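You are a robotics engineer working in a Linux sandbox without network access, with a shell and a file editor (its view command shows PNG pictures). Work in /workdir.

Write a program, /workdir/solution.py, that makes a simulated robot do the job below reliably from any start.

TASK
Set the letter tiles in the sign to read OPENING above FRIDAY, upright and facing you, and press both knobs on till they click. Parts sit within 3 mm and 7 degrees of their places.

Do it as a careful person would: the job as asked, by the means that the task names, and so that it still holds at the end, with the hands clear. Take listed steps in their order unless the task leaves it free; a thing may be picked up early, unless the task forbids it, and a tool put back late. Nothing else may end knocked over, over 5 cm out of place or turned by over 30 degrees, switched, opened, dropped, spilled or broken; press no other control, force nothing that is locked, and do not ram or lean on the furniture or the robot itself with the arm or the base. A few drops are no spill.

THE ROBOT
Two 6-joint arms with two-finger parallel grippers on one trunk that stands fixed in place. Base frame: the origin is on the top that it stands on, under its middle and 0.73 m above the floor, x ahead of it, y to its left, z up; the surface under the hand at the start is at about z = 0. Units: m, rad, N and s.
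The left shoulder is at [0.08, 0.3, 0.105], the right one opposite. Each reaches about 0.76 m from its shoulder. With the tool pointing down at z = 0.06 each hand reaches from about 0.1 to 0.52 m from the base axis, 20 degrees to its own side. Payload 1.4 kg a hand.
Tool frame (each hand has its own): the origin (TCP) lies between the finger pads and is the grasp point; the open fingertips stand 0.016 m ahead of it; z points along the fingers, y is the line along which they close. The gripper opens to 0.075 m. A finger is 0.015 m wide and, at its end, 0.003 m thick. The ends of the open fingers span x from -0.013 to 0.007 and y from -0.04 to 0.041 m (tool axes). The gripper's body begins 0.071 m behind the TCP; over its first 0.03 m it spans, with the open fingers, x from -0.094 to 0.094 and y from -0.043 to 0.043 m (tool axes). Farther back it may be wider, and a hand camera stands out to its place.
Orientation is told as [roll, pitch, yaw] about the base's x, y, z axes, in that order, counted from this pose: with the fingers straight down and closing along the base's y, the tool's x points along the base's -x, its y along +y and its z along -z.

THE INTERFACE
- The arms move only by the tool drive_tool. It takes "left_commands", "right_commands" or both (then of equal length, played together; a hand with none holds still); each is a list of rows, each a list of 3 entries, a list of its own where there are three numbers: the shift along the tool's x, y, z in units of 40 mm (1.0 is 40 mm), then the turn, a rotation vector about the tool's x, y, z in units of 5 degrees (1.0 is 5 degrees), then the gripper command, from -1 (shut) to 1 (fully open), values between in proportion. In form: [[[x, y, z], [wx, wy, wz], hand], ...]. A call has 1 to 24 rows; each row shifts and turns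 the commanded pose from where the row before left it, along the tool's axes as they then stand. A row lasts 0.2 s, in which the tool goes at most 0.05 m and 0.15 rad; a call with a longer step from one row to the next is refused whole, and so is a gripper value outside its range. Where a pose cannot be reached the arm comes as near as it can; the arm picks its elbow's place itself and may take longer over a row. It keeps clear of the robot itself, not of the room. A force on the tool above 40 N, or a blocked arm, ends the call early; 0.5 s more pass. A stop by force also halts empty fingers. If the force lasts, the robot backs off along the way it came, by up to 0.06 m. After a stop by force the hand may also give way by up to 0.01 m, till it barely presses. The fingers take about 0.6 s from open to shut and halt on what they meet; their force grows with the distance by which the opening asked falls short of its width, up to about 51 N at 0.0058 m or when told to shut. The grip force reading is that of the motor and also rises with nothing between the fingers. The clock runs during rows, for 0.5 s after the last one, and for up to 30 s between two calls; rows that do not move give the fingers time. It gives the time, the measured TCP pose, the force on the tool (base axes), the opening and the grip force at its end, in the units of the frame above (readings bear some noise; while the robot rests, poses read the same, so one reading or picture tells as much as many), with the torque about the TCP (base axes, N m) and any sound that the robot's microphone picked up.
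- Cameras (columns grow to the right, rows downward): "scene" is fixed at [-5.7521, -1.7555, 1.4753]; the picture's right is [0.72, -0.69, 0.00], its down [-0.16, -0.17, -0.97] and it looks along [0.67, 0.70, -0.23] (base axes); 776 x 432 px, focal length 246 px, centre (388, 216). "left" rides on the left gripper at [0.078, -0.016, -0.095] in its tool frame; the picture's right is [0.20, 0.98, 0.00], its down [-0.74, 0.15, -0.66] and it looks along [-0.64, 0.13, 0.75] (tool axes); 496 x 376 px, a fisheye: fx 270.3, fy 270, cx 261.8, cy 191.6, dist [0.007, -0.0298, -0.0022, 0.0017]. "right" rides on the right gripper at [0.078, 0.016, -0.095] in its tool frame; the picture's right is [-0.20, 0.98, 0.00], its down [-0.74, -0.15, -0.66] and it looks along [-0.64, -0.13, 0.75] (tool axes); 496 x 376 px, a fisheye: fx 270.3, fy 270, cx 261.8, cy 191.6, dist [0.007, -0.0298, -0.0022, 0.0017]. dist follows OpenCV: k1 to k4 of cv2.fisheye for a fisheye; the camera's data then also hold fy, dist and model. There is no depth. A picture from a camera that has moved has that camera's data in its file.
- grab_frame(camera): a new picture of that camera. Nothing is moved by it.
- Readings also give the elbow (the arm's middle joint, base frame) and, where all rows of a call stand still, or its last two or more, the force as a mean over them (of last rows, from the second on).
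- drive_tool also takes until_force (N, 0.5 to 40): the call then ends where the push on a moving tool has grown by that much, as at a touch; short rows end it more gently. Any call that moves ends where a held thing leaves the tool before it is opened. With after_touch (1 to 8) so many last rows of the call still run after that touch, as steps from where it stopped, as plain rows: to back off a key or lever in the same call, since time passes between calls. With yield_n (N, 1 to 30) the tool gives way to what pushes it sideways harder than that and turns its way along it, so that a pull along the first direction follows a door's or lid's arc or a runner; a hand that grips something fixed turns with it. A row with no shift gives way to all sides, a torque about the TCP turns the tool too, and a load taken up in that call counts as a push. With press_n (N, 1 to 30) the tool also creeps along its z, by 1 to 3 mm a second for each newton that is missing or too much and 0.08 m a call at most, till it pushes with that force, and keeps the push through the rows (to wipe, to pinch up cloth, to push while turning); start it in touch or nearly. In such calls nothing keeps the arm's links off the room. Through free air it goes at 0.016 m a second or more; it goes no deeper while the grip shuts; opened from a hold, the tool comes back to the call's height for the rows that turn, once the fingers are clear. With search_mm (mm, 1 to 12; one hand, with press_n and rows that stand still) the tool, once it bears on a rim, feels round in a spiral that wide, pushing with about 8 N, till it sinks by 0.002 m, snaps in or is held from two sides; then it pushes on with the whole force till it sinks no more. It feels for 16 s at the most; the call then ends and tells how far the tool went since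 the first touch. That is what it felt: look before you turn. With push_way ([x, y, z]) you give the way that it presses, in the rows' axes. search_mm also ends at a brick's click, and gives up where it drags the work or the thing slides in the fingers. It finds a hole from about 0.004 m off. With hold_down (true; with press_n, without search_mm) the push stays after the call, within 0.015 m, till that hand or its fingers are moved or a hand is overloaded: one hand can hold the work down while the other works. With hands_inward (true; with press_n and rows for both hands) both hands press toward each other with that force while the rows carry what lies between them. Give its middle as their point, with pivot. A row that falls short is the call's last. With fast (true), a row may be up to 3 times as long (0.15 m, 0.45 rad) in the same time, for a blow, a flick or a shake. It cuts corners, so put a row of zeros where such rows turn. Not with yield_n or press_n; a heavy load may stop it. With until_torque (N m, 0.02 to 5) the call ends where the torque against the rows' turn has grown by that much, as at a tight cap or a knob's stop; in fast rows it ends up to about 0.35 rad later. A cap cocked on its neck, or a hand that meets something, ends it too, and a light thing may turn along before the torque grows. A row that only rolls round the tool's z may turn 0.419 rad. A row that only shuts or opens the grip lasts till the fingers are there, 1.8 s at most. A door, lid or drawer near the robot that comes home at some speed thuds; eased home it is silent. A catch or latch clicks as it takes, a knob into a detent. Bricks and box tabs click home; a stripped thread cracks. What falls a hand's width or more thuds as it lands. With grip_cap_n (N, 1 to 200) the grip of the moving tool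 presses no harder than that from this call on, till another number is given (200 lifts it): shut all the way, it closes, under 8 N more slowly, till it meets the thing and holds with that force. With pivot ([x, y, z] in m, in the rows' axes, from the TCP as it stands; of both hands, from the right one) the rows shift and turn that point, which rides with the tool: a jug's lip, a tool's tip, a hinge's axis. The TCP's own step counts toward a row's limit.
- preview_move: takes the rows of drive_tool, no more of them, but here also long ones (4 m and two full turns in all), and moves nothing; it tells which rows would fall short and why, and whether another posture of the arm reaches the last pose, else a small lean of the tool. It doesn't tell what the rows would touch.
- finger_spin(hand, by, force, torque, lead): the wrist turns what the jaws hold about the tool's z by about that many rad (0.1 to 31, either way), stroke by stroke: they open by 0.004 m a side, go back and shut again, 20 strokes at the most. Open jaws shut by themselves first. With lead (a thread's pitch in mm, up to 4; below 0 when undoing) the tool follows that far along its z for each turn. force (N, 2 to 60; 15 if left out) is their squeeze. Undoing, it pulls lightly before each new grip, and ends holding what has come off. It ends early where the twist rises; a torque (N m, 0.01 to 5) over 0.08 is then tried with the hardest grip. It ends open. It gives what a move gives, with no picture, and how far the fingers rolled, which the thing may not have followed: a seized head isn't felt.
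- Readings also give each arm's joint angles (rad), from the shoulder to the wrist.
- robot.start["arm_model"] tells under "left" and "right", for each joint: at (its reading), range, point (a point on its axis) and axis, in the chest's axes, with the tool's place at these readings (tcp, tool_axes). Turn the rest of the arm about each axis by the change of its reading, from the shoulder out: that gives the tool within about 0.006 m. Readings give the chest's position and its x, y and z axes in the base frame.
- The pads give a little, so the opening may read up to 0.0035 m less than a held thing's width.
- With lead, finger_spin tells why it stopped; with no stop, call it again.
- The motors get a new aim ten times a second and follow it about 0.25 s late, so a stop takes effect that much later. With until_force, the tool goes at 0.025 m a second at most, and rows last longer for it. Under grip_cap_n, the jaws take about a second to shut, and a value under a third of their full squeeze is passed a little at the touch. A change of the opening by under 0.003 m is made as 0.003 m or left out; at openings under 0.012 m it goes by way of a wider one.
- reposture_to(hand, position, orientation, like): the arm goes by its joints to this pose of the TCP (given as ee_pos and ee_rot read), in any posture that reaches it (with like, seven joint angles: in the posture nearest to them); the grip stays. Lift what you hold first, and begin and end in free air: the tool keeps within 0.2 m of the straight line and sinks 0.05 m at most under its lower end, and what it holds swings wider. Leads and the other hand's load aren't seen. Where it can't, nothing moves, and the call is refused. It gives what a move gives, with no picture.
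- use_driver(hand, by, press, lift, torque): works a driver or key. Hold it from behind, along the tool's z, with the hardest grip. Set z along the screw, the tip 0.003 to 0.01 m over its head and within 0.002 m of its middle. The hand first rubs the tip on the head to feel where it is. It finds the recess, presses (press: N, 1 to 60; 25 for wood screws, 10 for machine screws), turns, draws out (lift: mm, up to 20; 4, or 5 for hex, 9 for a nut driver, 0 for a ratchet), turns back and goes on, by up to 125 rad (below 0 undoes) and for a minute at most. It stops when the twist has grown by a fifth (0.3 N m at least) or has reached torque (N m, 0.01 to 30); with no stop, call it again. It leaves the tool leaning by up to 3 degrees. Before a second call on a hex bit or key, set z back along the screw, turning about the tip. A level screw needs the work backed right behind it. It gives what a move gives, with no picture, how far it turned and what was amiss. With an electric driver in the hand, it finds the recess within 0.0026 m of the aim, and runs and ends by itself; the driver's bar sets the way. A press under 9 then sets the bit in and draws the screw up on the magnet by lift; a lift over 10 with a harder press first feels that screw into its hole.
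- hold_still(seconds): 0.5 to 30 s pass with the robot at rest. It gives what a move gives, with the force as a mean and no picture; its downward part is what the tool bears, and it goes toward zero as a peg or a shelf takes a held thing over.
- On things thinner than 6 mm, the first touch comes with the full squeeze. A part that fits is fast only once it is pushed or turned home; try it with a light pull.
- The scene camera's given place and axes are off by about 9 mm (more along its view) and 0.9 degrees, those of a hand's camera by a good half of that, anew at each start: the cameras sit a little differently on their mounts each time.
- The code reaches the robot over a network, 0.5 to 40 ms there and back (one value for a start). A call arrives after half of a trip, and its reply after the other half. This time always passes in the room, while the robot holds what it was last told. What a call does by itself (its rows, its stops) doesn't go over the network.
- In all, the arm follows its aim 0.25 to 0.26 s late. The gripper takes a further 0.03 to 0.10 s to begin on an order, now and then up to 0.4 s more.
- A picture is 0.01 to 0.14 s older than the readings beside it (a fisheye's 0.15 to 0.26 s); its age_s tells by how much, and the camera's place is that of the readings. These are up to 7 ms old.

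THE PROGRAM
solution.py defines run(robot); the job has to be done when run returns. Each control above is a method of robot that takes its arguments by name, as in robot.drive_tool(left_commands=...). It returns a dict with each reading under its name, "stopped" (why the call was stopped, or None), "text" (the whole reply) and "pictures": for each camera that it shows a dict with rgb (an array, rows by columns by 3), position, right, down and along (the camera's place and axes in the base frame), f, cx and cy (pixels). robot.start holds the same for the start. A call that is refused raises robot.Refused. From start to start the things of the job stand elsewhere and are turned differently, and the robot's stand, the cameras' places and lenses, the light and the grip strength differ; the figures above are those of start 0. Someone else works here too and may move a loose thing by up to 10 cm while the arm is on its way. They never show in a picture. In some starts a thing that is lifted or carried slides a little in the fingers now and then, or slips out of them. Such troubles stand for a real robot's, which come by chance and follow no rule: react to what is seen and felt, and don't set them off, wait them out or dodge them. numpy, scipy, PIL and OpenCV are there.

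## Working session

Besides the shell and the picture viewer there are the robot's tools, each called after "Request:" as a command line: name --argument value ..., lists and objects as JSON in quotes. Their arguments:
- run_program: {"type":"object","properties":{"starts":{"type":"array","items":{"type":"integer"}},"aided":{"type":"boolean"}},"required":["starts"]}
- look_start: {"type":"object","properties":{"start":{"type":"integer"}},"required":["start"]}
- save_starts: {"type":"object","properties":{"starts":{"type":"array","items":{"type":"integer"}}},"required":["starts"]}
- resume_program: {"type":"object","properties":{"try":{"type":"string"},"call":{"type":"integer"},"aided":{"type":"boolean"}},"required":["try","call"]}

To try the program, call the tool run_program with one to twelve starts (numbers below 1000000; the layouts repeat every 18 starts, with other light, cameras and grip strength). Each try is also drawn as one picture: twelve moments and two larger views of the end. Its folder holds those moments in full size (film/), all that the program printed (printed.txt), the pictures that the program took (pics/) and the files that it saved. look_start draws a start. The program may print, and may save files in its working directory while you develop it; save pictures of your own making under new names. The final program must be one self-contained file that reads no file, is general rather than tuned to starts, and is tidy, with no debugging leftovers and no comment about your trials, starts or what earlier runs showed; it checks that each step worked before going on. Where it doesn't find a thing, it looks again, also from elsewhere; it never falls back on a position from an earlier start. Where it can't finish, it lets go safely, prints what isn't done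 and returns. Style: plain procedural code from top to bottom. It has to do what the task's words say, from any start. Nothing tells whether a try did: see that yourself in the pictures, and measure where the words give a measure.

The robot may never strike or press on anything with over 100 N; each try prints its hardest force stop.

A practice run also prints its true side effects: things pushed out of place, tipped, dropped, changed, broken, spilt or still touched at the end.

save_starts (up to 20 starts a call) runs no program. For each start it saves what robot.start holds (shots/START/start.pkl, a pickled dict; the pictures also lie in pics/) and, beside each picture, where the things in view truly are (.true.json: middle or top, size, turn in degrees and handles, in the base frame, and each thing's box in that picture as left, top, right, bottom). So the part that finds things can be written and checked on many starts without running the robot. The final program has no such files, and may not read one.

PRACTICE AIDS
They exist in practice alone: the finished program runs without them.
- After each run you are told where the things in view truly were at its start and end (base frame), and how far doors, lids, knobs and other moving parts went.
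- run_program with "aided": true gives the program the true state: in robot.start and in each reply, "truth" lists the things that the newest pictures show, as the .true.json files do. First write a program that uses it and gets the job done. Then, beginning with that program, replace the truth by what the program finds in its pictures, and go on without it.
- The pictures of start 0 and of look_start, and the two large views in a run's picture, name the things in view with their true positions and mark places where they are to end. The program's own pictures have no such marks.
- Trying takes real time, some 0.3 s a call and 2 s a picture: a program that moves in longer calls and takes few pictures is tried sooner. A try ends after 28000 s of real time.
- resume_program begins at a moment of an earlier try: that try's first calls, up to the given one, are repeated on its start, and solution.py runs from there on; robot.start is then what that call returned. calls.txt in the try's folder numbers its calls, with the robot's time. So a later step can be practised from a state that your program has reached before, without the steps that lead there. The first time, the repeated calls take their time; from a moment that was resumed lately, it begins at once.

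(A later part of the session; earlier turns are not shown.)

```bash
cd /workdir && python3 -c "
import json,glob
for s in [0,18,1,19,2,20,4,22,6,24,35,10,100]:
    th={}
    for t in json.load(open(f'shots/{s}/pics/000_scene.true.json'))['things']:
        th[(t['name'],tuple(t['centre']))]=t
    c=json.load(open(f'shots/{s}/pics/000_scene.json')); l=json.load(open(f'shots/{s}/pics/000_left.json'))
    print('START',s, c['position'],c['f'],l['f'],l['cx'],l['cy'],l.get('dist'))
    print('   ',[(t['name'][:8],t['centre'],t['yaw']) for t in th.values() if 'knob' in t['name'] or ' d ' in t['name'] or ' y ' in t['name']])
"
```

```text
START 0 [-5.7521, -1.7555, 1.4753] 246.1 270.3 261.8 191.6 [0.007, -0.0298, -0.0022, 0.0017]
    [('letter d', [0.288, 0.147, 0.073], -115.0), ('letter y', [0.438, -0.493, 0.073], -117.0), ('sign kno', [0.464, 0.139, 0.012], -102.0), ('sign kno', [0.225, -0.204, 0.012], -161.0)]
START 18 [-7.5556, -1.5714, 1.3756] 350.3 270.3 261.8 191.6 [0.007, -0.0298, -0.0022, 0.0017]
    [('letter d', [0.288, 0.147, 0.073], -115.0), ('letter y', [0.438, -0.493, 0.073], -117.0), ('sign kno', [0.464, 0.139, 0.012], -102.0), ('sign kno', [0.225, -0.204, 0.012], -161.0)]
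START 1 [-3.8004, -2.8291, 1.4601] 342.6 270.3 261.8 191.6 [0.007, -0.0298, -0.0022, 0.0017]
    [('letter y', [0.509, -0.243, 0.073], -117.0), ('sign kno', [0.427, 0.009, 0.012], -77.0), ('sign kno', [0.237, -0.364, 0.012], -68.0)]
START 19 [-0.0784, -0.0013, 0.6268] 327.5 270.3 261.8 191.6 [0.007, -0.0298, -0.0022, 0.0017]
    [('letter y', [0.509, -0.243, 0.073], -117.0), ('sign kno', [0.427, 0.009, 0.012], -77.0), ('sign kno', [0.237, -0.364, 0.012], -68.0)]
START 2 [-4.2824, -2.4869, 1.4254] 279.3 270.3 261.8 191.6 [0.007, -0.0298, -0.0022, 0.0017]
    [('letter d', [0.301, 0.33, 0.073], -94.0), ('letter y', [0.28, -0.401, 0.073], -80.0), ('sign kno', [0.334, 0.43, 0.012], -45.0)]
START 20 [-0.0909, -0.0196, 0.6164] 270.0 270.3 261.8 191.6 [0.007, -0.0298, -0.0022, 0.0017]
    [('letter d', [0.3, 0.33, 0.073], -94.0), ('letter y', [0.28, -0.401, 0.073], -80.0), ('sign kno', [0.334, 0.43, 0.012], -45.0), ('sign kno', [0.461, -0.396, 0.012], 41.0)]
START 4 [-0.0852, -0.0142, 0.6205] 289.7 270.3 261.8 191.6 [0.007, -0.0298, -0.0022, 0.0017]
    [('letter d', [0.349, 0.382, 0.073], -54.0), ('letter y', [0.436, -0.403, 0.073], -85.0), ('sign kno', [0.212, 0.0, 0.012], -75.0), ('sign kno', [0.298, -0.262, 0.024], -33.0)]
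START 22 [-0.0821, -0.0168, 0.6244] 321.9 270.3 261.8 191.6 [0.007, -0.0298, -0.0022, 0.0017]
    [('letter d', [0.349, 0.382, 0.073], -54.0), ('letter y', [0.436, -0.403, 0.073], -85.0), ('sign kno', [0.212, 0.0, 0.012], -75.0), ('sign kno', [0.298, -0.262, 0.024], -33.0)]
START 6 [-0.0874, 0.0236, 0.6208] 316.6 270.3 261.8 191.6 [0.007, -0.0298, -0.0022, 0.0017]
    [('letter d', [0.291, 0.66, 0.073], -94.0), ('letter y', [0.481, -0.127, 0.073], -125.0), ('sign kno', [0.414, 0.401, 0.012], 21.0), ('sign kno', [0.417, 0.173, 0.012], 41.0)]
START 24 [-0.0938, 0.0224, 0.6146] 289.2 270.3 261.8 191.6 [0.007, -0.0298, -0.0022, 0.0017]
    [('letter d', [0.291, 0.66, 0.073], -94.0), ('letter y', [0.481, -0.127, 0.073], -125.0), ('sign kno', [0.414, 0.401, 0.012], 21.0), ('sign kno', [0.417, 0.173, 0.012], 41.0)]
START 35 [-0.0767, -0.0046, 0.6289] 283.1 270.3 261.8 191.6 [0.007, -0.0298, -0.0022, 0.0017]
    [('letter d', [0.351, 0.428, 0.073], -120.0), ('letter y', [0.459, -0.268, 0.073], -95.0), ('sign kno', [0.203, 0.17, 0.012], -148.0), ('sign kno', [0.243, -0.273, 0.012], -29.0)]
START 10 [-0.0877, -0.0145, 0.6182] 331.6 270.3 261.8 191.6 [0.007, -0.0298, -0.0022, 0.0017]
    [('letter d', [0.318, 0.28, 0.073], -127.0), ('letter y', [0.261, -0.458, 0.073], -70.0), ('sign kno', [0.429, 0.025, 0.012], 14.0), ('sign kno', [0.398, -0.255, 0.012], 114.0)]
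START 100 [-3.4947, -3.0292, 1.3825] 351.5 270.3 261.8 191.6 [0.007, -0.0298, -0.0022, 0.0017]
    [('letter d', [0.318, 0.28, 0.073], -127.0), ('letter y', [0.261, -0.458, 0.073], -70.0), ('sign kno', [0.429, 0.025, 0.012], 14.0), ('sign kno', [0.398, -0.255, 0.012], 114.0)]
```

```bash
cd /workdir && mkdir -p dev && cat > dev/kin.py <<'EOF'
import numpy as np, pickle
from scipy.spatial.transform import Rotation as Rot
R0 = np.diag([-1., 1., -1.])
def frame(R=np.eye(3), p=(0,0,0)):
    T=np.eye(4); T[:3,:3]=R; T[:3,3]=p; return T
def rot(v): return Rot.from_rotvec(v).as_matrix()
def rx(a): return rot([a,0,0])
def ry(a): return rot([0,a,0])
def rz(a): return rot([0,0,a])
def inv(T): return frame(T[:3,:3].T, -T[:3,:3].T@T[:3,3])
def pose(r, h):
    return frame(Rot.from_euler('xyz', r[h+'_ee_rot']).as_matrix() @ R0, r[h+'_ee_pos'])
def joints(r,h): return np.delete(np.array(r[h+'_joint angles']),2)
SIDE={'left':1.,'right':-1.}
L1=0.264; L2=np.hypot(0.245,0.06); L3=0.0741; L4=0.1661
A2=np.arctan2(0.06,0.245)
# q2: upper arm from vertical (forward +); forearm elevation = E0-(q2+q3); link4 pitch from straight down = (q2+q3+q4-pi)
E0=np.pi/2+A2
LO=np.array([-2.58309,-1.53589,0.03491,-1.53589,0.03491,-2.05949]);HI=np.array([3.01942,2.05949,3.05433,1.53589,3.10669,2.05949])
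def fk(h,q):
    s=SIDE[h]; Rb=rz(-s*q[0])
    e=E0-q[1]-q[2]
    p=np.array([0.02+L1*np.sin(q[1])+L2*np.cos(e),0,0.105+L1*np.cos(q[1])+L2*np.sin(e)])
    R4=ry(q[1]+q[2]+q[3]-np.pi)
    p=p+R4@[0,0,-L3]
    R5=R4@rx(s*(q[4]-np.pi/2))
    p=p+R5@[0,0,-L4]
    return frame(Rb@R5@rz(s*q[5])@R0, Rb@p+[0.06,s*0.3,0])
def ik(h,T):
    s=SIDE[h]
    W=T[:3,3]-L4*T[:3,2]-[0.06,s*0.3,0]
    psi=np.arctan2(W[1],W[0])
    M=rz(-psi)@T[:3,:3]@R0
    a,b,c=Rot.from_matrix(M).as_euler('YXZ')
    r=np.hypot(W[0],W[1])-0.02+L3*np.sin(a); z=W[2]-0.105+L3*np.cos(a)
    d=np.hypot(r,z)
    if d>L1+L2-1e-4 or d<0.03: return None
    el=np.arctan2(z,r)
    q2=np.pi/2-el-np.arccos((L1*L1+d*d-L2*L2)/(2*L1*d))
    e=el-np.arccos((L2*L2+d*d-L1*L1)/(2*L2*d))
    q3=E0-q2-e
    return np.array([-s*psi,q2,q3,a+np.pi-q2-q3,s*b+np.pi/2,s*c])
def margin(q): return -1 if q is None else min((q-LO).min(),(HI-q).min())
if __name__=='__main__':
    for s in [0,1,4,6,8,9,11]:
        d=pickle.load(open(f'/workdir/shots/{s}/start.pkl','rb'))
        for h in SIDE:
            m=d['arm_model'][h]; q=np.delete(m['at'],2)
            T=fk(h,q); Tm=frame(np.array(m['tool_axes']).T,np.array(m['tcp'])+d['chest position'])
            print(s,h,d[h+'_ee_pos'],((T[:3,3]-Tm[:3,3])*1e3).round(2),np.degrees(Rot.from_matrix(T[:3,:3].T@Tm[:3,:3]).as_rotvec()).round(2),(ik(h,Tm)-q).round(4), (ik(h,pose(d,h))-joints(d,h)).round(4))
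            p=d['pictures'][h]; C=frame(np.array([p['right'],p['down'],p['along']]).T,p['position']); X=inv(pose(d,h))@C
            if s in(0,4): print(X[:3].round(4))
EOF
python3 dev/kin.py
```

```text
0 left [0.3983, 0.2936, 0.1099] [ 4.395e+01  2.600e-01 -2.000e-02] [-0.    0.    0.01] [ 2.100e-03 -1.764e-01  2.386e-01 -6.220e-02  1.000e-04  2.000e-03] [ 2.000e-03 -1.774e-01  2.384e-01 -6.260e-02 -2.000e-04  3.000e-03]
[[ 2.035e-01 -7.394e-01 -6.417e-01  7.860e-02]
 [ 9.790e-01  1.542e-01  1.327e-01 -1.700e-02]
 [ 8.000e-04 -6.553e-01  7.553e-01 -9.440e-02]]
0 right [0.3981, -0.2937, 0.1282] [43.98 -0.11  0.05] [-0.01 -0.01 -0.01] [ 1.700e-03 -1.813e-01  2.453e-01 -6.420e-02 -1.000e-04  1.600e-03] [ 2.700e-03 -1.804e-01  2.446e-01 -6.280e-02 -2.000e-04  1.700e-03]
[[-2.019e-01 -7.393e-01 -6.425e-01  7.720e-02]
 [ 9.794e-01 -1.522e-01 -1.325e-01  1.610e-02]
 [ 2.000e-04 -6.560e-01  7.548e-01 -9.540e-02]]
1 left [0.3977, 0.2945, 0.1299] [4.393e+01 4.000e-02 5.900e-01] [ 0.   -0.    0.01] [ 0.0014 -0.1809  0.2456 -0.0648  0.      0.0013] [ 1.900e-03 -1.813e-01  2.448e-01 -6.500e-02 -1.000e-04  9.000e-04]
1 right [0.3979, -0.2945, 0.1245] [43.89  0.27 -0.15] [-0.    0.01  0.  ] [ 5.000e-04 -1.806e-01  2.452e-01 -6.450e-02 -1.000e-04  6.000e-04] [ 4.000e-04 -1.800e-01  2.444e-01 -6.390e-02 -2.000e-04  1.400e-03]
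4 left [0.3995, 0.2938, 0.1206] [43.97  0.21  0.91] [ 0. -0. -0.] [ 2.100e-03 -1.778e-01  2.409e-01 -6.320e-02  1.000e-04  2.100e-03] [ 2.600e-03 -1.798e-01  2.440e-01 -6.580e-02  2.000e-04  2.600e-03]
[[ 0.2033 -0.739  -0.6422  0.0785]
 [ 0.9791  0.1546  0.1321 -0.016 ]
 [ 0.0017 -0.6556  0.7551 -0.0945]]
4 right [0.2348, -0.4969, 0.1243] [44.02 -0.37 -0.84] [-0. -0.  0.] [-0.1096 -0.1197  0.1211 -0.0024  0.0014 -0.1096] [-0.1086 -0.1199  0.1226 -0.0021  0.0006 -0.1115]
[[-0.2031 -0.7386 -0.6428  0.0776]
 [ 0.9792 -0.1518 -0.1351  0.0155]
 [ 0.0021 -0.6568  0.754  -0.0953]]
6 left [0.3985, 0.2946, 0.1185] [43.93  0.15  0.08] [ 0.   -0.01  0.  ] [ 0.0016 -0.1786  0.2419 -0.0634 -0.      0.0016] [ 0.002  -0.1793  0.2416 -0.0649  0.0008  0.002 ]
6 right [0.3977, -0.2944, 0.1254] [43.88 -0.16 -0.29] [-0.  0. -0.] [ 0.0016 -0.1807  0.2446 -0.0639 -0.      0.0015] [ 0.0016 -0.1808  0.2429 -0.0626  0.0016  0.0016]
8 left [0.3968, 0.2944, 0.1172] [43.86  0.05 -0.32] [-0.  0. -0.] [ 0.0015 -0.1777  0.2388 -0.0612  0.      0.0016] [ 0.0012 -0.1773  0.2378 -0.0611 -0.0003  0.0012]
8 right [0.3979, -0.2941, 0.1245] [43.89  0.1  -0.47] [ 0.    0.01 -0.  ] [ 0.001  -0.1805  0.2438 -0.0632  0.      0.001 ] [ 0.0005 -0.1811  0.2445 -0.064  -0.0003  0.0005]
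9 left [0.3947, 0.294, 0.1236] [ 4.42e+01 -2.00e-02 -5.20e-01] [-0.    0.   -0.01] [ 1.400e-03 -1.804e-01  2.412e-01 -6.080e-02  1.000e-04  1.500e-03] [ 0.0029 -0.1788  0.2419 -0.0606  0.0006  0.0029]
9 right [0.3978, -0.294, 0.1258] [44.23 -0.26 -0.17] [ 0.  0. -0.] [ 0.0021 -0.1819  0.2461 -0.0642  0.      0.0021] [ 0.0018 -0.1802  0.2445 -0.0619 -0.0003  0.0008]
11 left [0.398, 0.2942, 0.1232] [44.08  0.08  0.07] [ 0. -0. -0.] [ 1.400e-03 -1.803e-01  2.443e-01 -6.400e-02 -1.000e-04  1.400e-03] [ 2.200e-03 -1.813e-01  2.441e-01 -6.330e-02 -2.000e-04  2.200e-03]
11 right [0.2421, -0.4915, 0.1275] [44.06 -0.57 -0.38] [0.   0.   0.01] [-0.1052 -0.1239  0.1277 -0.0046  0.0012 -0.1051] [-0.1052 -0.123   0.127  -0.0032  0.0014 -0.1061]
```

```bash
cd /workdir && python3 - <<'EOF'
import re
s=open('dev/kin.py').read()
s=s.replace("return frame(Rb@R5@rz(s*q[5])@R0, Rb@p+[0.06,s*0.3,0])","R=Rb@R5@rz(s*q[5])@R0\n    return frame(R, Rb@p+[0.06,s*0.3,0]+0.044*R[:,0])")
s=s.replace("W=T[:3,3]-L4*T[:3,2]-","W=T[:3,3]-L4*T[:3,2]-0.044*T[:3,0]-")
open('dev/kin.py','w').write(s)
EOF
python3 -c "
import numpy as np; np.set_printoptions(suppress=True,linewidth=200)
exec(open('dev/kin.py').read())" | grep -v '^ \?\[' | cut -c1-200
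```

```text
0 left [0.3983, 0.2936, 0.1099] [-0.05  0.05  0.09] [-0.    0.    0.01] [ 0.0001  0.0002  0.0001 -0.0003  0.0001  0.    ] [ 0.0001 -0.0008 -0.0002 -0.0007 -0.0002  0.0011]
0 right [0.3981, -0.2937, 0.1282] [-0.02  0.11  0.05] [-0.01 -0.01 -0.01] [-0.0003 -0.0001  0.0003 -0.0004 -0.0001 -0.0004] [ 0.0007  0.0009 -0.0006  0.0011 -0.0002 -0.0003]
1 left [0.3977, 0.2945, 0.1299] [-0.07 -0.12  0.32] [ 0.   -0.    0.01] [-0.0003  0.0002  0.0011 -0.0012 -0.     -0.0004] [ 0.0002 -0.0003  0.0002 -0.0014 -0.0001 -0.0008]
1 right [0.3979, -0.2945, 0.1245] [-0.1  -0.07  0.31] [-0.    0.01  0.  ] [ 0.0002  0.0004  0.0006 -0.0009 -0.0001  0.0002] [-0.      0.0011 -0.0002 -0.0003 -0.0002  0.001 ]
4 left [0.3995, 0.2938, 0.1206] [-0.02  0.13 -0.14] [ 0. -0. -0.] [ 0.0004  0.     -0.0006  0.0005  0.      0.0004] [ 0.0009 -0.0021  0.003  -0.0025  0.0001  0.0009]
4 right [0.2348, -0.4969, 0.1243] [ 0.03  0.09 -0.13] [-0. -0.  0.] [-0.0004  0.0002 -0.0008  0.0006 -0.0001 -0.0003] [ 0.0008 -0.0001  0.0008  0.0009 -0.0009 -0.0021]
6 left [0.3985, 0.2946, 0.1185] [-0.07  0.02  0.12] [ 0.   -0.01  0.  ] [ 0.0001  0.0002  0.0002 -0.0005 -0.     -0.    ] [ 0.0004 -0.0005 -0.0001 -0.002   0.0008  0.0004]
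6 right [0.3977, -0.2944, 0.1254] [-0.12  0.03  0.16] [-0.  0. -0.] [-0.0001  0.0005 -0.0001 -0.0004 -0.     -0.0001] [ 0.      0.0004 -0.0018  0.0008  0.0017  0.    ]
8 left [0.3968, 0.2944, 0.1172] [-0.14 -0.06 -0.03] [-0.  0. -0.] [-0.0001  0.0006 -0.001   0.0004  0.     -0.0001] [-0.0004  0.0011 -0.002   0.0004 -0.0003 -0.0004]
8 right [0.3979, -0.2941, 0.1245] [-0.11  0.   -0.  ] [ 0.    0.01 -0.  ] [-0.      0.0006 -0.0009  0.0005  0.     -0.    ] [-0.0006 -0.     -0.     -0.0005 -0.0003 -0.0006]
9 left [0.3947, 0.294, 0.1236] [ 0.2  -0.09  0.01] [-0.    0.   -0.01] [-0.0002 -0.0008  0.0013 -0.0004  0.0001 -0.0001] [ 0.0012  0.0008  0.0017 -0.0001  0.0006  0.0012]
9 right [0.3978, -0.294, 0.1258] [ 0.23 -0.1   0.11] [ 0.  0. -0.] [ 0.0003 -0.001   0.002  -0.0009  0.      0.0003] [ 0.0001  0.0009 -0.      0.0016 -0.0003 -0.0009]
11 left [0.398, 0.2942, 0.1232] [ 0.08 -0.14  0.17] [ 0. -0. -0.] [-0.0004 -0.0004  0.0013 -0.0009 -0.0001 -0.0003] [ 0.0004 -0.0013  0.001  -0.0002 -0.0002  0.0004]
11 right [0.2421, -0.4915, 0.1275] [ 0.07 -0.09  0.2 ] [0.   0.   0.01] [ 0.0001 -0.0004  0.0012 -0.0008  0.0001  0.0002] [ 0.0002  0.0004  0.0007  0.0006  0.0002 -0.0007]
```

```bash
cd /workdir && python3 -c "
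import cv2,numpy as np
ims=[cv2.imread(f'runs/004_start4/pics/{n:03d}_right.png')[::-1,::-1] for n in (57,59,61,63,65,68)]
cv2.imwrite('v/a.png',np.vstack([np.hstack(ims[:3]),np.hstack(ims[3:])]))
"
```

```text
(no output)
```

View /workdir/v/a.png

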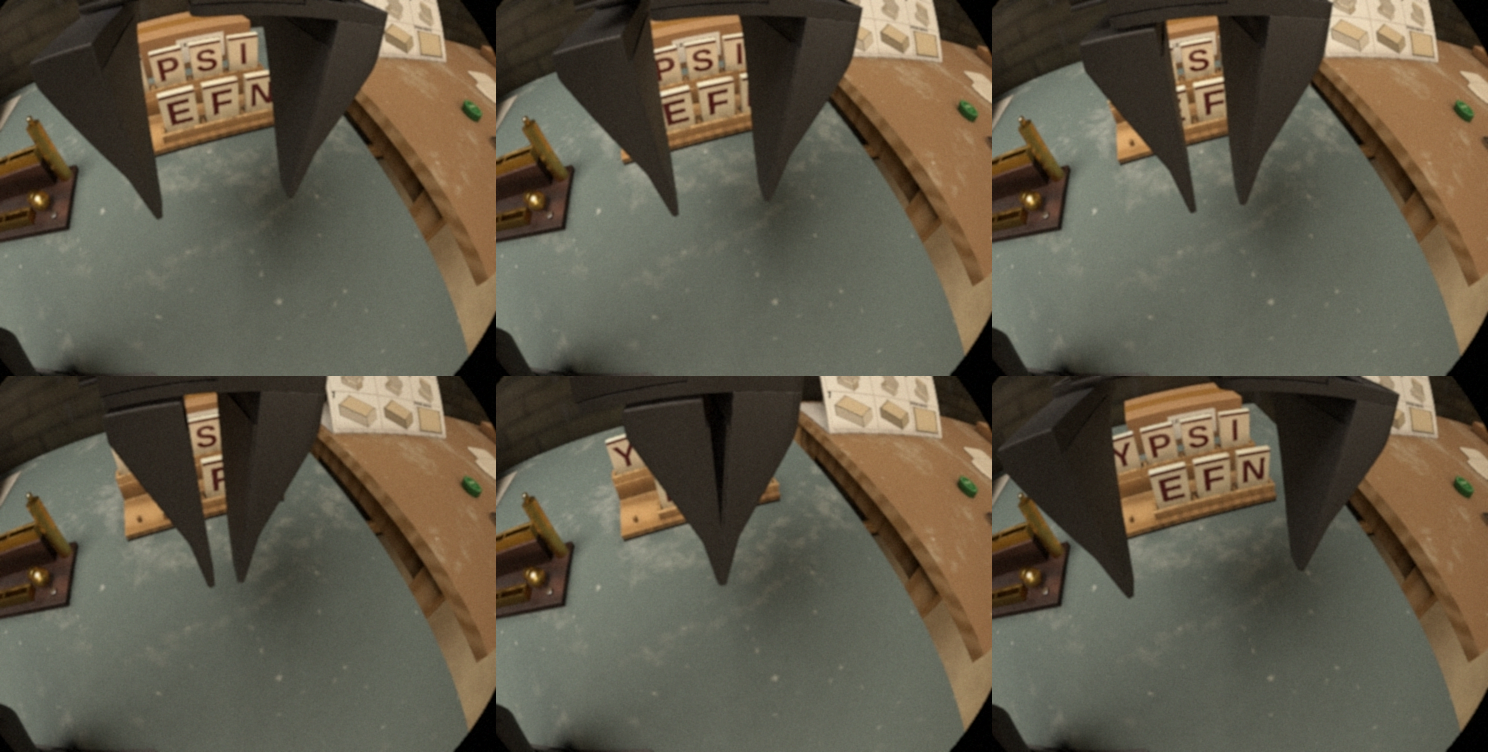

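```bash
cd /workdir && cat > dev/lib0.py <<'EOF'
import sys, json, time
sys.path.insert(0,'/workdir/dev')
from kin import *
class Bot:
    def __init__(s, robot):
        s.robot=robot; s.r=robot.start
        s.cmd={h:pose(s.r,h) for h in SIDE}; s.grip={h:1. for h in SIDE}
        s.log=open('log.jsonl','w'); s.n=0
    def note(s,**k):
        s.log.write(json.dumps(k,default=lambda a:np.asarray(a).tolist())+'\n'); s.log.flush()
    def path(s,h,T,lin=False,step=0.04,turn=0.13):
        A=s.cmd[h]
        qa,qb=ik(h,A),ik(h,T)
        if margin(qb)<0: print('unreachable',h,T[:3,3],qb)
        for n in range(1,200):
            if lin:
                w=Rot.from_matrix(A[:3,:3].T@T[:3,:3]).as_rotvec()
                P=[frame(A[:3,:3]@rot(w*k/n),A[:3,3]+(T[:3,3]-A[:3,3])*k/n) for k in range(n+1)]
            else: P=[A]+[fk(h,qa+(qb-qa)*k/n) for k in range(1,n)]+[T]
            D=[inv(a)@b for a,b in zip(P,P[1:])]
            if all(np.linalg.norm(d[:3,3])<step and Rot.from_matrix(d[:3,:3]).magnitude()<turn for d in D): return P[1:]
    def play(s,paths,**k):
        n=max(len(p) for p in paths.values())
        paths={h:p+[p[-1]]*(n-len(p)) for h,p in paths.items()}
        for i in range(0,n,24):
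            a={}
            for h,p in paths.items():
                rows=[]
                for T in p[i:i+24]:
                    d=inv(s.cmd[h])@T; s.cmd[h]=T
                    rows.append([(d[:3,3]/0.04).tolist(),(np.degrees(Rot.from_matrix(d[:3,:3]).as_rotvec())/5).tolist(),s.grip[h]])
                a[h+'_commands']=rows
            s.r=s.robot.drive_tool(**a,**k)
            s.note(kind='move',cmd=s.cmd,r={k:v for k,v in s.r.items() if k not in('pictures','truth','text')})
            if s.r['stopped']: print('STOP',s.r['stopped'],s.r['text']); break
        return s.r
    def go(s,lin=False,**T):
        return s.play({h:s.path(h,t,lin)+[t] for h,t in T.items()})
    def look(s,h,tag=''):
        p=s.robot.grab_frame(camera=h); s.n+=1
        import cv2
        cv2.imwrite(f'im{s.n:03d}.png',p['pictures'][h]['rgb'][:,:,::-1])
        s.note(kind='pic',n=s.n,h=h,tag=tag,cam={k:v for k,v in p['pictures'][h].items() if k!='rgb'},r={k:v for k,v in s.r.items() if k not in('pictures','truth','text')},truth=p.get('truth'))
        return p['pictures'][h]
def tool(p,head=0,pitch=0,roll=0):
    return frame(rz(np.radians(head))@ry(-np.radians(pitch))@rx(np.radians(roll))@R0,p)
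def polar(h,r,psi,z,pitch=0,dh=0):
    a=np.radians(psi)
    return tool([0.06+r*np.cos(a),SIDE[h]*0.3+r*np.sin(a),z],psi+dh,pitch)
EOF
python3 - <<'EOF'
import sys; sys.path.insert(0,'dev')
from lib0 import *
np.set_printoptions(suppress=True,precision=3,linewidth=200)
c=json.load(open('shots/4/pics/000_scene.json'))
def back(u,v,z):
    d=np.array(c['along'])+np.array(c['right'])*(u-c['cx'])/c['f']+np.array(c['down'])*(v-c['cy'])/c['f']; p=np.array(c['position']); return p+d*(z-p[2])/d[2]
print(back(314,243,0.012),back(476,214,0.012),back(319,216,0.012),back(466,192,0.012), back(360,252,0.012))
for pitch in (-10,0,10,20,30,45):
    print(pitch,[ (r,max([z for z in np.arange(0,0.5,0.01) if margin(ik('left',polar('left',r,0,z,pitch)))>0.02],default=0).__round__(2).__float__()) for r in (0.08,0.1,0.15,0.2,0.25,0.3,0.35,0.4,0.45,0.5,0.55)])
EOF
```

```text
[0.252 0.099 0.012] [ 0.258 -0.303  0.012] [0.325 0.082 0.012] [ 0.328 -0.301  0.012] [ 0.209 -0.004  0.012]
-10 [(0.08, 0.12), (0.1, 0.12), (0.15, 0.14), (0.2, 0.14), (0.25, 0.13), (0.3, 0.11), (0.35, 0.08), (0.4, 0.03), (0.45, 0.0), (0.5, 0.0), (0.55, 0.0)]
0 [(0.08, 0.13), (0.1, 0.14), (0.15, 0.16), (0.2, 0.17), (0.25, 0.17), (0.3, 0.16), (0.35, 0.14), (0.4, 0.1), (0.45, 0.04), (0.5, 0.0), (0.55, 0.0)]
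10 [(0.08, 0.14), (0.1, 0.16), (0.15, 0.19), (0.2, 0.2), (0.25, 0.21), (0.3, 0.2), (0.35, 0.19), (0.4, 0.16), (0.45, 0.12), (0.5, 0.04), (0.55, 0.0)]
20 [(0.08, 0.16), (0.1, 0.18), (0.15, 0.22), (0.2, 0.24), (0.25, 0.25), (0.3, 0.25), (0.35, 0.24), (0.4, 0.22), (0.45, 0.19), (0.5, 0.13), (0.55, 0.02)]
30 [(0.08, 0.19), (0.1, 0.21), (0.15, 0.26), (0.2, 0.28), (0.25, 0.29), (0.3, 0.3), (0.35, 0.29), (0.4, 0.28), (0.45, 0.25), (0.5, 0.2), (0.55, 0.13)]
45 [(0.08, 0.0), (0.1, 0.28), (0.15, 0.32), (0.2, 0.35), (0.25, 0.37), (0.3, 0.37), (0.35, 0.37), (0.4, 0.35), (0.45, 0.33), (0.5, 0.29), (0.55, 0.24)]
```

```bash
cd /workdir && cat > solution.py <<'EOF'
import sys; sys.path.insert(0,'/workdir/dev')
from lib0 import *
def run(robot):
    b=Bot(robot)
    up={h:frame(b.cmd[h][:3,:3],b.cmd[h][:3,3]+[0,0,0.02]) for h in SIDE}
    up['left']=tool(up['left'][:3,3]+[0,0,0.015],0,10)
    b.go(lin=True,**up)
    b.go(left=polar('left',0.25,0,0.23,20),right=polar('right',0.25,-30,0.23,20))
    for a in (-45,-15,15,45,70):
        b.go(left=polar('left',0.22,-a,0.22,17),right=polar('right',0.22,a,0.22,17))
        b.look('left','scan');b.look('right','scan')
    b.go(left=polar('left',0.22,0,0.22,17))
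    V=[tool([0.27,-0.22,0.2],0,15),tool([0.30,-0.12,0.17],10,10),tool([0.33,-0.2,0.14],0,0),tool([0.33,-0.28,0.14],0,0),tool([0.28,-0.25,0.13],0,15),
       tool([0.25,-0.15,0.12],0,25),tool([0.22,-0.2,0.09],0,40),tool([0.24,-0.29,0.12],0,40),
       tool([0.3,-0.25,0.15],90,0),tool([0.33,-0.27,0.13],90,0),tool([0.33,-0.2,0.13],90,0),tool([0.28,-0.2,0.13],90,0),tool([0.33,-0.1,0.13],90,0),tool([0.28,-0.1,0.11],90,0),tool([0.33,0.0,0.13],90,20),tool([0.28,0.0,0.11],90,20),
       tool([0.35,-0.2,0.15],120,10),tool([0.3,-0.1,0.15],60,10),tool([0.23,0.0,0.08],60,10),tool([0.21,0.0,0.05],15,0),tool([0.21,0.0,0.05],105,0),tool([0.19,-0.02,0.04],45,45),tool([0.22,-0.1,0.17],45,10),
       tool([0.33,-0.48,0.17],5,15),tool([0.36,-0.48,0.14],5,10),tool([0.36,-0.5,0.14],-85,0),tool([0.42,-0.46,0.135],-85,10),tool([0.36,-0.45,0.15],-40,10)]
    for T in V:
        b.go(right=T); b.look('right','view')
    b.go(right=polar('right',0.25,0,0.22,17))
    V=[tool([0.26,0.22,0.17],36,10),tool([0.31,0.27,0.14],36,10),tool([0.33,0.30,0.15],-54,0),tool([0.38,0.33,0.14],-54,10),tool([0.3,0.15,0.16],-54,10),tool([0.32,0.09,0.14],-45,10),tool([0.32,0.05,0.14],-90,10),tool([0.28,0.0,0.14],-90,10),tool([0.27,0.08,0.13],0,20),tool([0.25,0.05,0.15],-20,10)]
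    for T in V:
        b.go(left=T); b.look('left','view')
EOF
cat > dev/check.py <<'EOF'
import sys,pickle; sys.path.insert(0,'/workdir')
import os; os.chdir('/tmp')
import numpy as np
import solution
class R:
    start=pickle.load(open('/workdir/shots/%s/start.pkl'%sys.argv[1],'rb'))
    def drive_tool(s,**k): return s.start
    def grab_frame(s,camera): return s.start
solution.run(R())
EOF
python3 dev/check.py 4
```

```text
(no output)
```

Request:
run_program --starts '[4]' --aided true

```text
start 4: the program ran to its end; ended at 81 s after 95 calls; force stops 0; side effects: none; picture: runs/005_start4/film.png
truly, at the start (base frame, m): letter d tile middle [0.349, 0.382, 0.073], turned -54.0 degrees; letter n tile middle [0.38, 0.338, 0.073], turned -54.0 degrees; letter a tile middle [0.412, 0.294, 0.073], turned -54.0 degrees; letter i tile middle [0.439, 0.249, 0.073], turned -54.0 degrees; letter r tile middle [0.292, 0.341, 0.045], turned -54.0 degrees; letter g tile middle [0.324, 0.297, 0.045], turned -54.0 degrees; letter o tile middle [0.355, 0.253, 0.045], turned -54.0 degrees; letter y tile middle [0.436, -0.403, 0.073], turned -85.0 degrees; letter p tile middle [0.44, -0.457, 0.073], turned -85.0 degrees; letter i tile middle [0.449, -0.564, 0.073], turned -85.0 degrees; letter e tile middle [0.37, -0.463, 0.045], turned -85.0 degrees; letter f tile middle [0.375, -0.516, 0.045], turned -85.0 degrees; letter n tile middle [0.379, -0.57, 0.045], turned -85.0 degrees; sign knob middle [0.212, 0.0, 0.012], turned -75.0 degrees; sign knob middle [0.298, -0.262, 0.024], turned -33.0 degrees; tile holder middle [0.368, 0.295, 0.026], turned -54.0 degrees
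truly, at the end (base frame, m): letter d tile middle [0.349, 0.382, 0.073], turned -54.0 degrees; letter n tile middle [0.38, 0.338, 0.073], turned -54.0 degrees; letter a tile middle [0.412, 0.294, 0.073], turned -54.0 degrees; letter i tile middle [0.439, 0.249, 0.073], turned -54.0 degrees; letter r tile middle [0.292, 0.341, 0.045], turned -54.0 degrees; letter g tile middle [0.324, 0.297, 0.045], turned -54.0 degrees; letter o tile middle [0.355, 0.253, 0.045], turned -54.0 degrees; letter y tile middle [0.436, -0.403, 0.073], turned -85.0 degrees; letter p tile middle [0.44, -0.457, 0.073], turned -85.0 degrees; letter i tile middle [0.449, -0.564, 0.073], turned -85.0 degrees; letter e tile middle [0.37, -0.463, 0.045], turned -85.0 degrees; letter f tile middle [0.375, -0.516, 0.045], turned -85.0 degrees; letter n tile middle [0.379, -0.57, 0.045], turned -85.0 degrees; sign knob middle [0.212, 0.0, 0.012], turned -75.0 degrees; sign knob middle [0.298, -0.262, 0.024], turned -33.0 degrees; tile holder middle [0.368, 0.295, 0.026], turned -54.0 degrees
```

```bash
cd /workdir && cat > dev/mont.py <<'EOF'
import sys,cv2,numpy as np
def mont(ims,cols,out,scale=1,labels=None):
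    L=[]
    for i,im in enumerate(ims):
        im=np.ascontiguousarray(im)
        if scale!=1: im=cv2.resize(im,None,fx=scale,fy=scale,interpolation=cv2.INTER_CUBIC if scale>1 else cv2.INTER_AREA)
        else: im=im.copy()
        if labels is not None: cv2.putText(im,str(labels[i]),(5,20),0,0.6,(0,255,255),2)
        L.append(im)
    while len(L)%cols: L.append(0*L[0])
    cv2.imwrite(out,np.vstack([np.hstack(L[i:i+cols]) for i in range(0,len(L),cols)]))
if __name__=='__main__':
    d=sys.argv[1]; ns=eval(sys.argv[2]); cols=int(sys.argv[3]); sc=float(sys.argv[4]) if len(sys.argv)>4 else 1
    mont([cv2.imread(f'{d}/im{n:03d}.png')[::-1,::-1] for n in ns],cols,'/workdir/v/a.png',sc,list(ns))
EOF
python3 dev/mont.py runs/005_start4 "range(11,23)" 4; cp v/a.png v/b.png; python3 dev/mont.py runs/005_start4 "range(23,35)" 4
```

```text
(no output)
```

View /workdir/v/b.png

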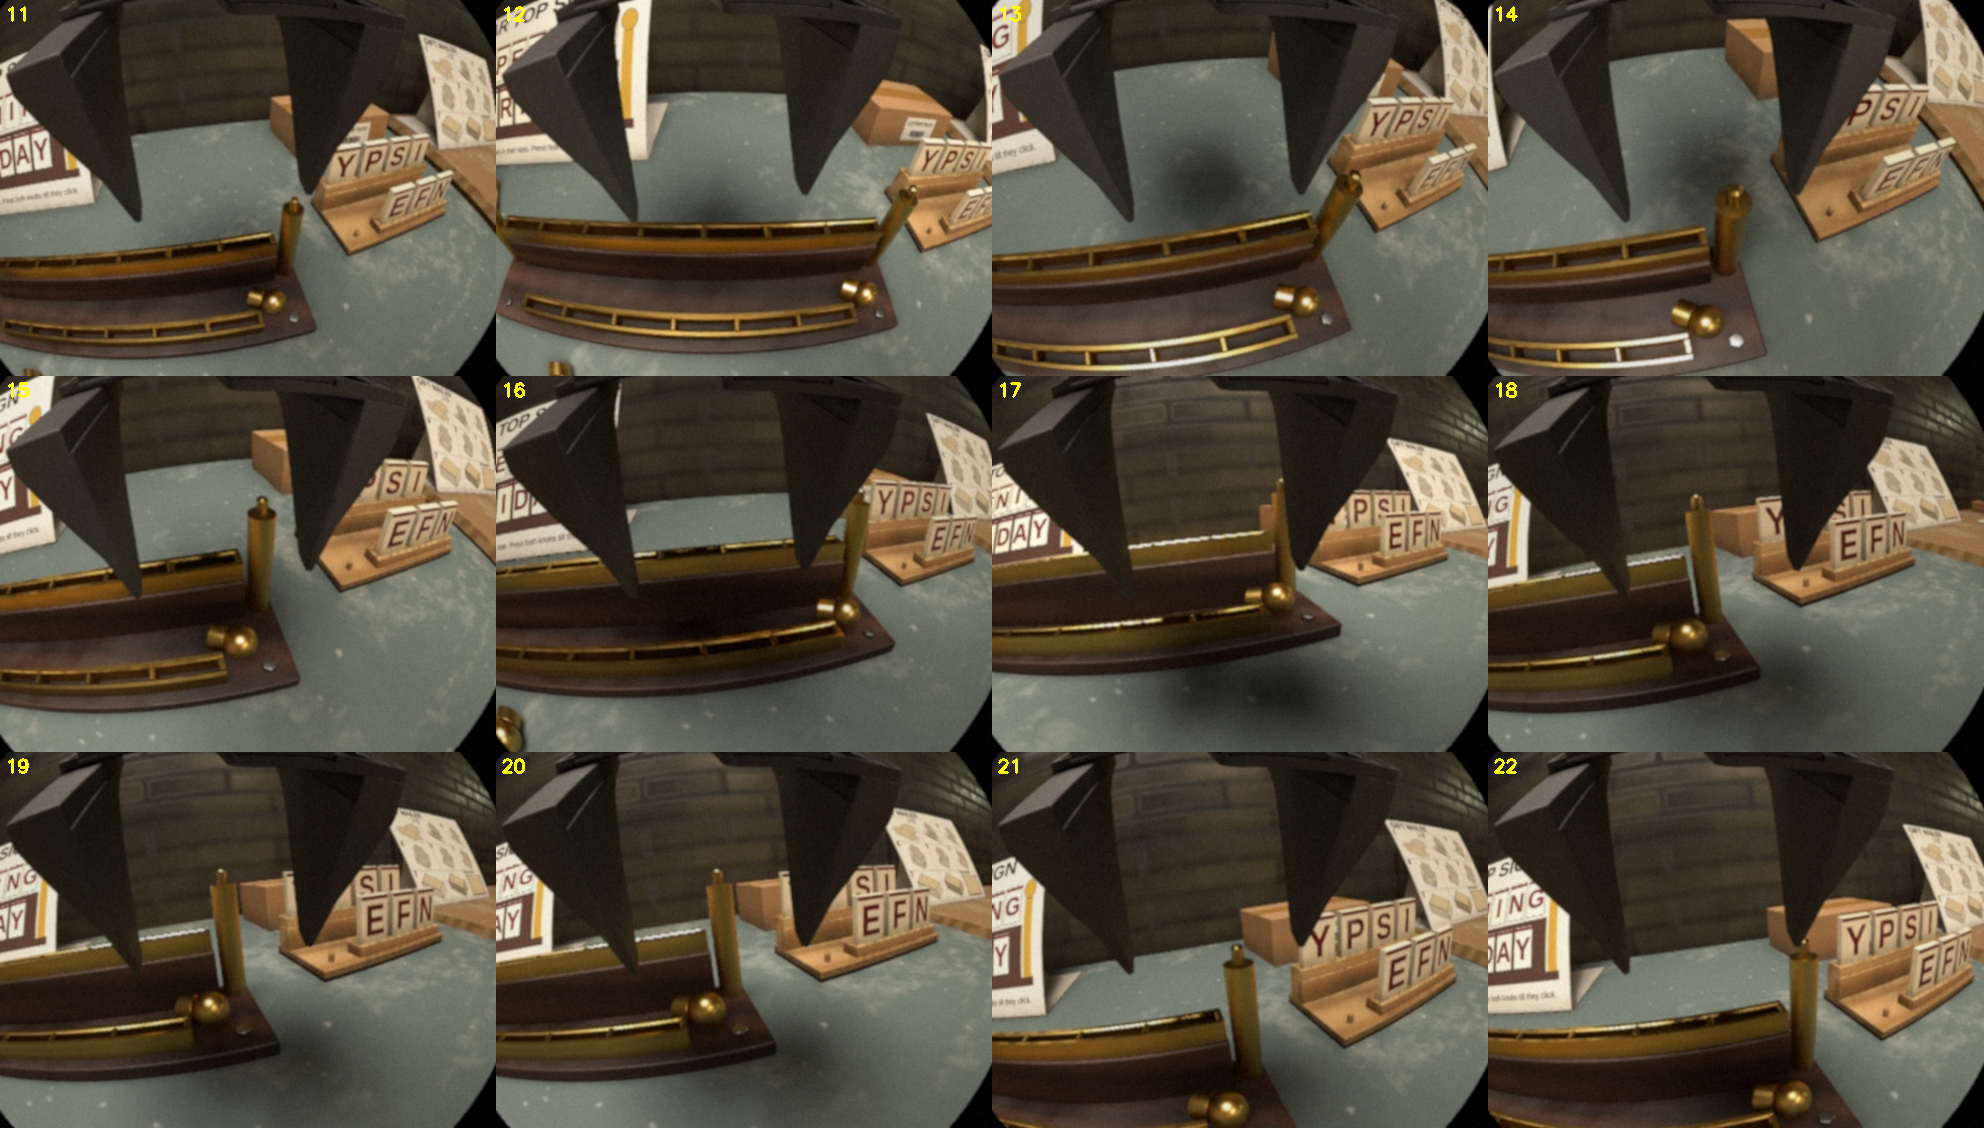

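View /workdir/v/a.png

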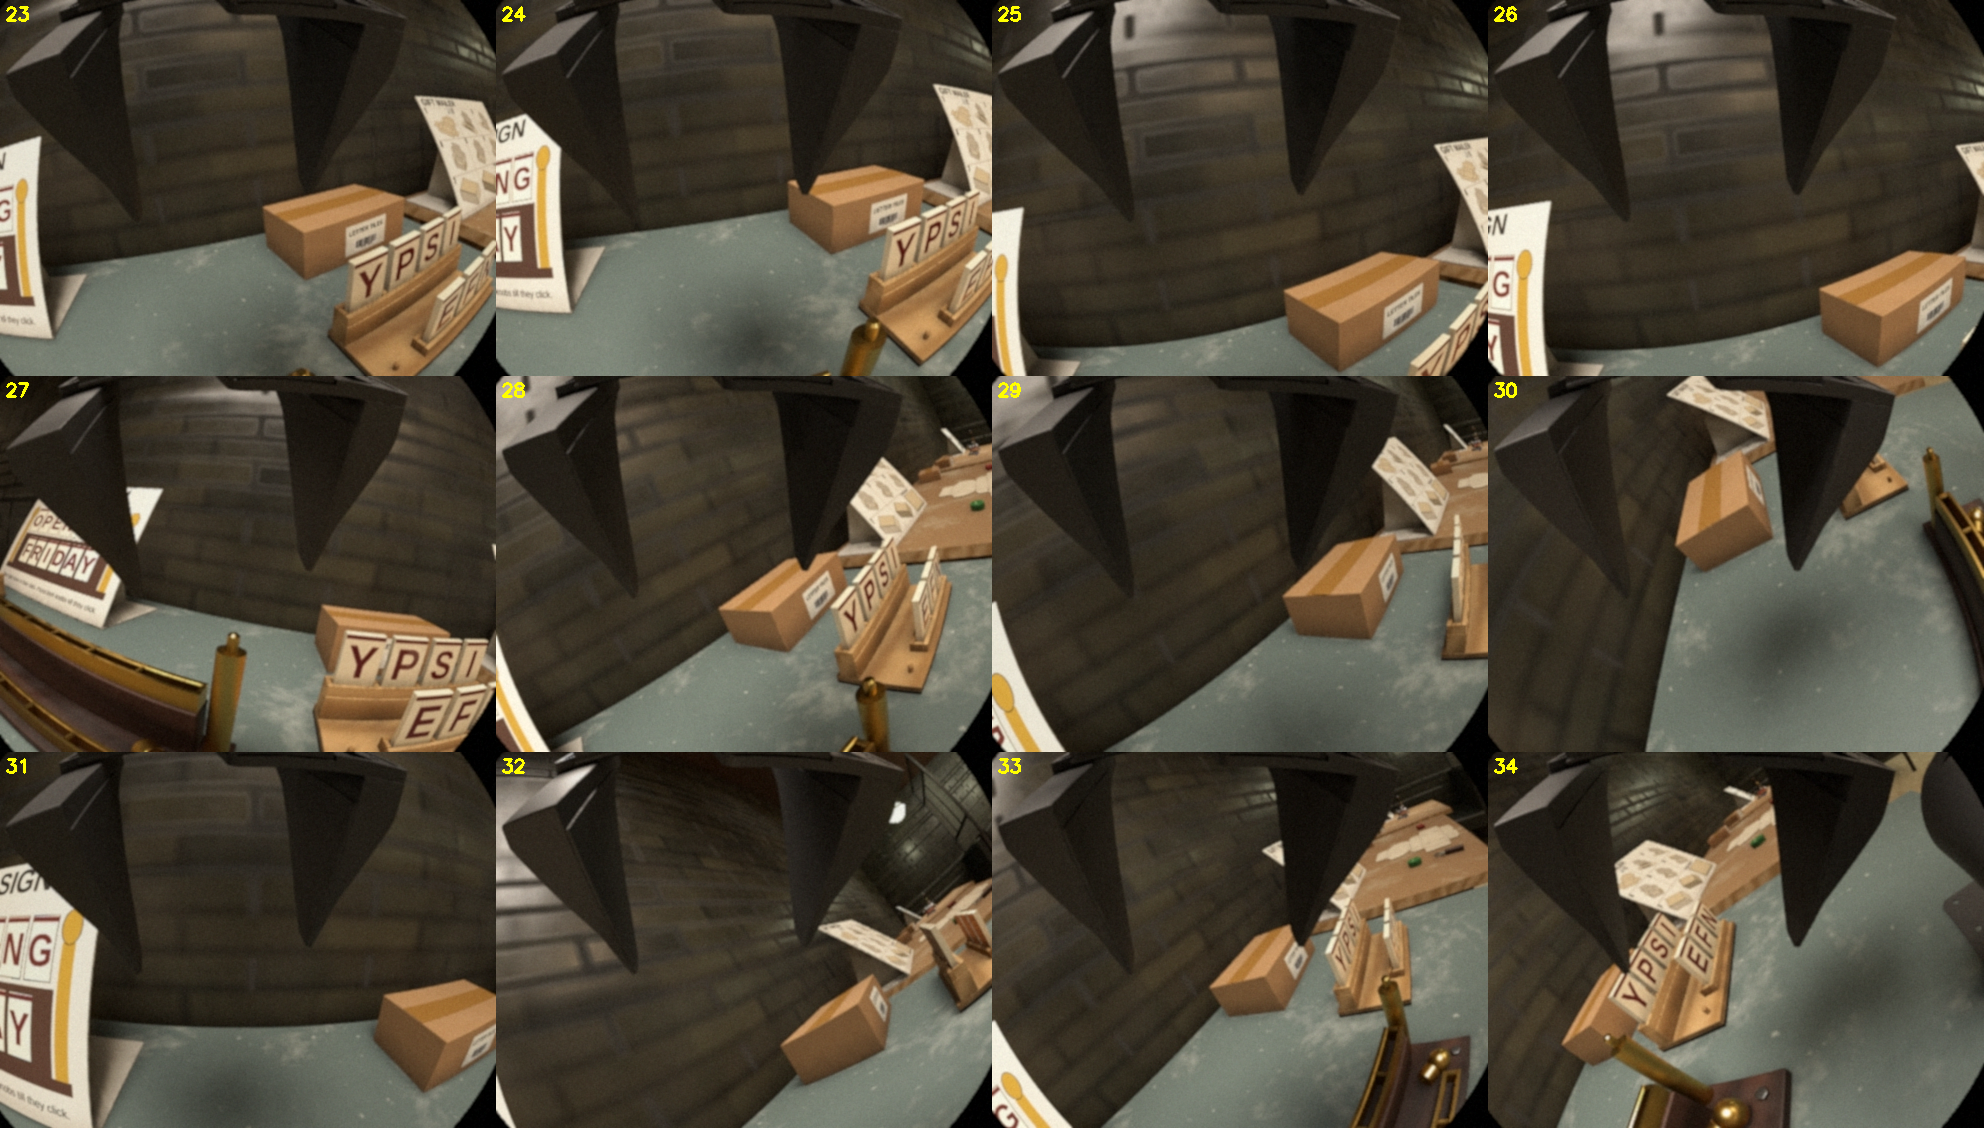

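```bash
cd /workdir && cut -c1-300 runs/005_start4/printed.txt | head -20; python3 - <<'EOF'
import sys; sys.path.insert(0,'dev')
from lib0 import *
np.set_printoptions(suppress=True,precision=3,linewidth=200)
n=0
for l in open('runs/005_start4/log.jsonl'):
    d=json.loads(l)
    if d['kind']=='pic': n=d['n']; continue
    if n>20: break
    h='right'; C=np.array(d['cmd'][h]); r=d['r']
    print(n,r['clock'],(pose(r,h)[:3,3]-C[:3,3]),joints(r,h)-ik(h,C),joints(r,h),{k:v for k,v in r.items() if not any(x in k for x in('left_','right_','chest','clock','head','joints allow','stopped'))})
EOF
```

```text
0 1.1 [-0.     0.001 -0.004] [ 0.001 -0.002  0.018 -0.012  0.001  0.002] [-0.728  0.098  1.665  1.396  1.58  -0.717] {}
0 2.9 [-0.002 -0.002 -0.007] [-0.008  0.008  0.02  -0.007 -0.002 -0.021] [-0.532 -0.145  1.555  1.403  1.569 -0.021] {}
0 5.0 [ 0.006 -0.003  0.001] [ 0.01   0.015 -0.015 -0.008 -0.002 -0.007] [-0.775 -0.213  1.614  1.435  1.569 -0.007] {}
2 6.8 [ 0.002 -0.002 -0.   ] [-0.01   0.006 -0.002 -0.005  0.     0.012] [-0.272 -0.222  1.627  1.438  1.571  0.012] {}
4 8.6 [ 0.003  0.    -0.001] [-0.004  0.01  -0.002 -0.007  0.002  0.014] [ 0.258 -0.218  1.627  1.436  1.573  0.014] {}
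6 10.3 [0.005 0.004 0.001] [-0.007  0.015 -0.013 -0.01   0.002  0.012] [ 0.778 -0.213  1.616  1.433  1.573  0.012] {}
8 11.9 [0.004 0.006 0.002] [-0.009  0.019 -0.02  -0.008 -0.002  0.01 ] [ 1.213 -0.209  1.609  1.435  1.569  0.01 ] {}
10 14.7 [0.003 0.006 0.001] [-0.007  0.019 -0.018 -0.007 -0.002  0.009] [ 1.215 -0.209  1.611  1.436  1.569  0.009] {}
10 17.4 [-0.004  0.001  0.005] [ 0.007 -0.013 -0.013  0.016 -0.01  -0.016] [ 0.372 -0.215  1.677  1.424  1.653  0.337] {}
11 18.8 [-0.004 -0.007 -0.003] [-0.007 -0.013  0.024  0.007  0.003 -0.013] [0.616 0.115 1.518 1.37  1.649 0.429] {}
12 20.1 [0.001 0.    0.001] [ 0.006 -0.02   0.016 -0.02   0.017  0.015] [0.314 0.201 1.536 1.381 1.588 0.323] {}
13 21.5 [ 0.003  0.001 -0.003] [ 0.006  0.015 -0.007 -0.005  0.012  0.016] [0.07  0.178 1.583 1.384 1.583 0.08 ] {}
14 22.8 [-0.002 -0.001  0.001] [-0.008  0.012 -0.014  0.024 -0.01  -0.015] [ 0.216 -0.239  1.997  1.15   1.618  0.202] {}
15 24.2 [-0.002  0.    -0.   ] [-0.004  0.013 -0.014  0.018 -0.017 -0.023] [ 0.75  -0.283  2.086  1.028  1.847  0.682] {}
16 25.5 [-0.003  0.     0.002] [-0.005  0.003 -0.018  0.029 -0.018  0.013] [ 0.85  -0.723  2.487  0.888  2.059  0.735] {}
17 26.7 [-0.004  0.016 -0.015] [ 0.167  0.024  0.036 -0.009  0.127  0.172] [ 0.26  -0.864  2.492  0.869  1.758  0.244] {'right hand out of reach, approached as far as the arm can': "row 3 (row 3: the arm would meet the robot's body; short by 0.019 m and 0.017 rad)"}
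18 27.4 [-0.064 -0.022 -0.045] [-0.113 -0.813  0.714 -0.547  0.166  1.415] [ 0.26  -0.864  2.491  0.869  1.737  0.218] {'right hand out of reach, approached as far as the arm can': "row 1 (row 1: the arm would meet the robot's body; short by 0.004 m and 0.122 rad)"}
19 28.2 [-0.094 -0.002 -0.025] [-0.008 -0.893  0.714 -0.467  0.166  1.521] [ 0.26  -0.864  2.491  0.869  1.737  0.218] {'right hand out of reach, approached as far as the arm can': "row 1 (row 1: the arm would meet the robot's body; short by 0.021 m and 0.0 rad)"}
20 29.3 [-0.041 -0.072  0.021] [-0.317 -0.737  0.569 -0.494  0.113  1.233] [ 0.173 -0.609  2.238  0.85   1.684  0.152] {}
```

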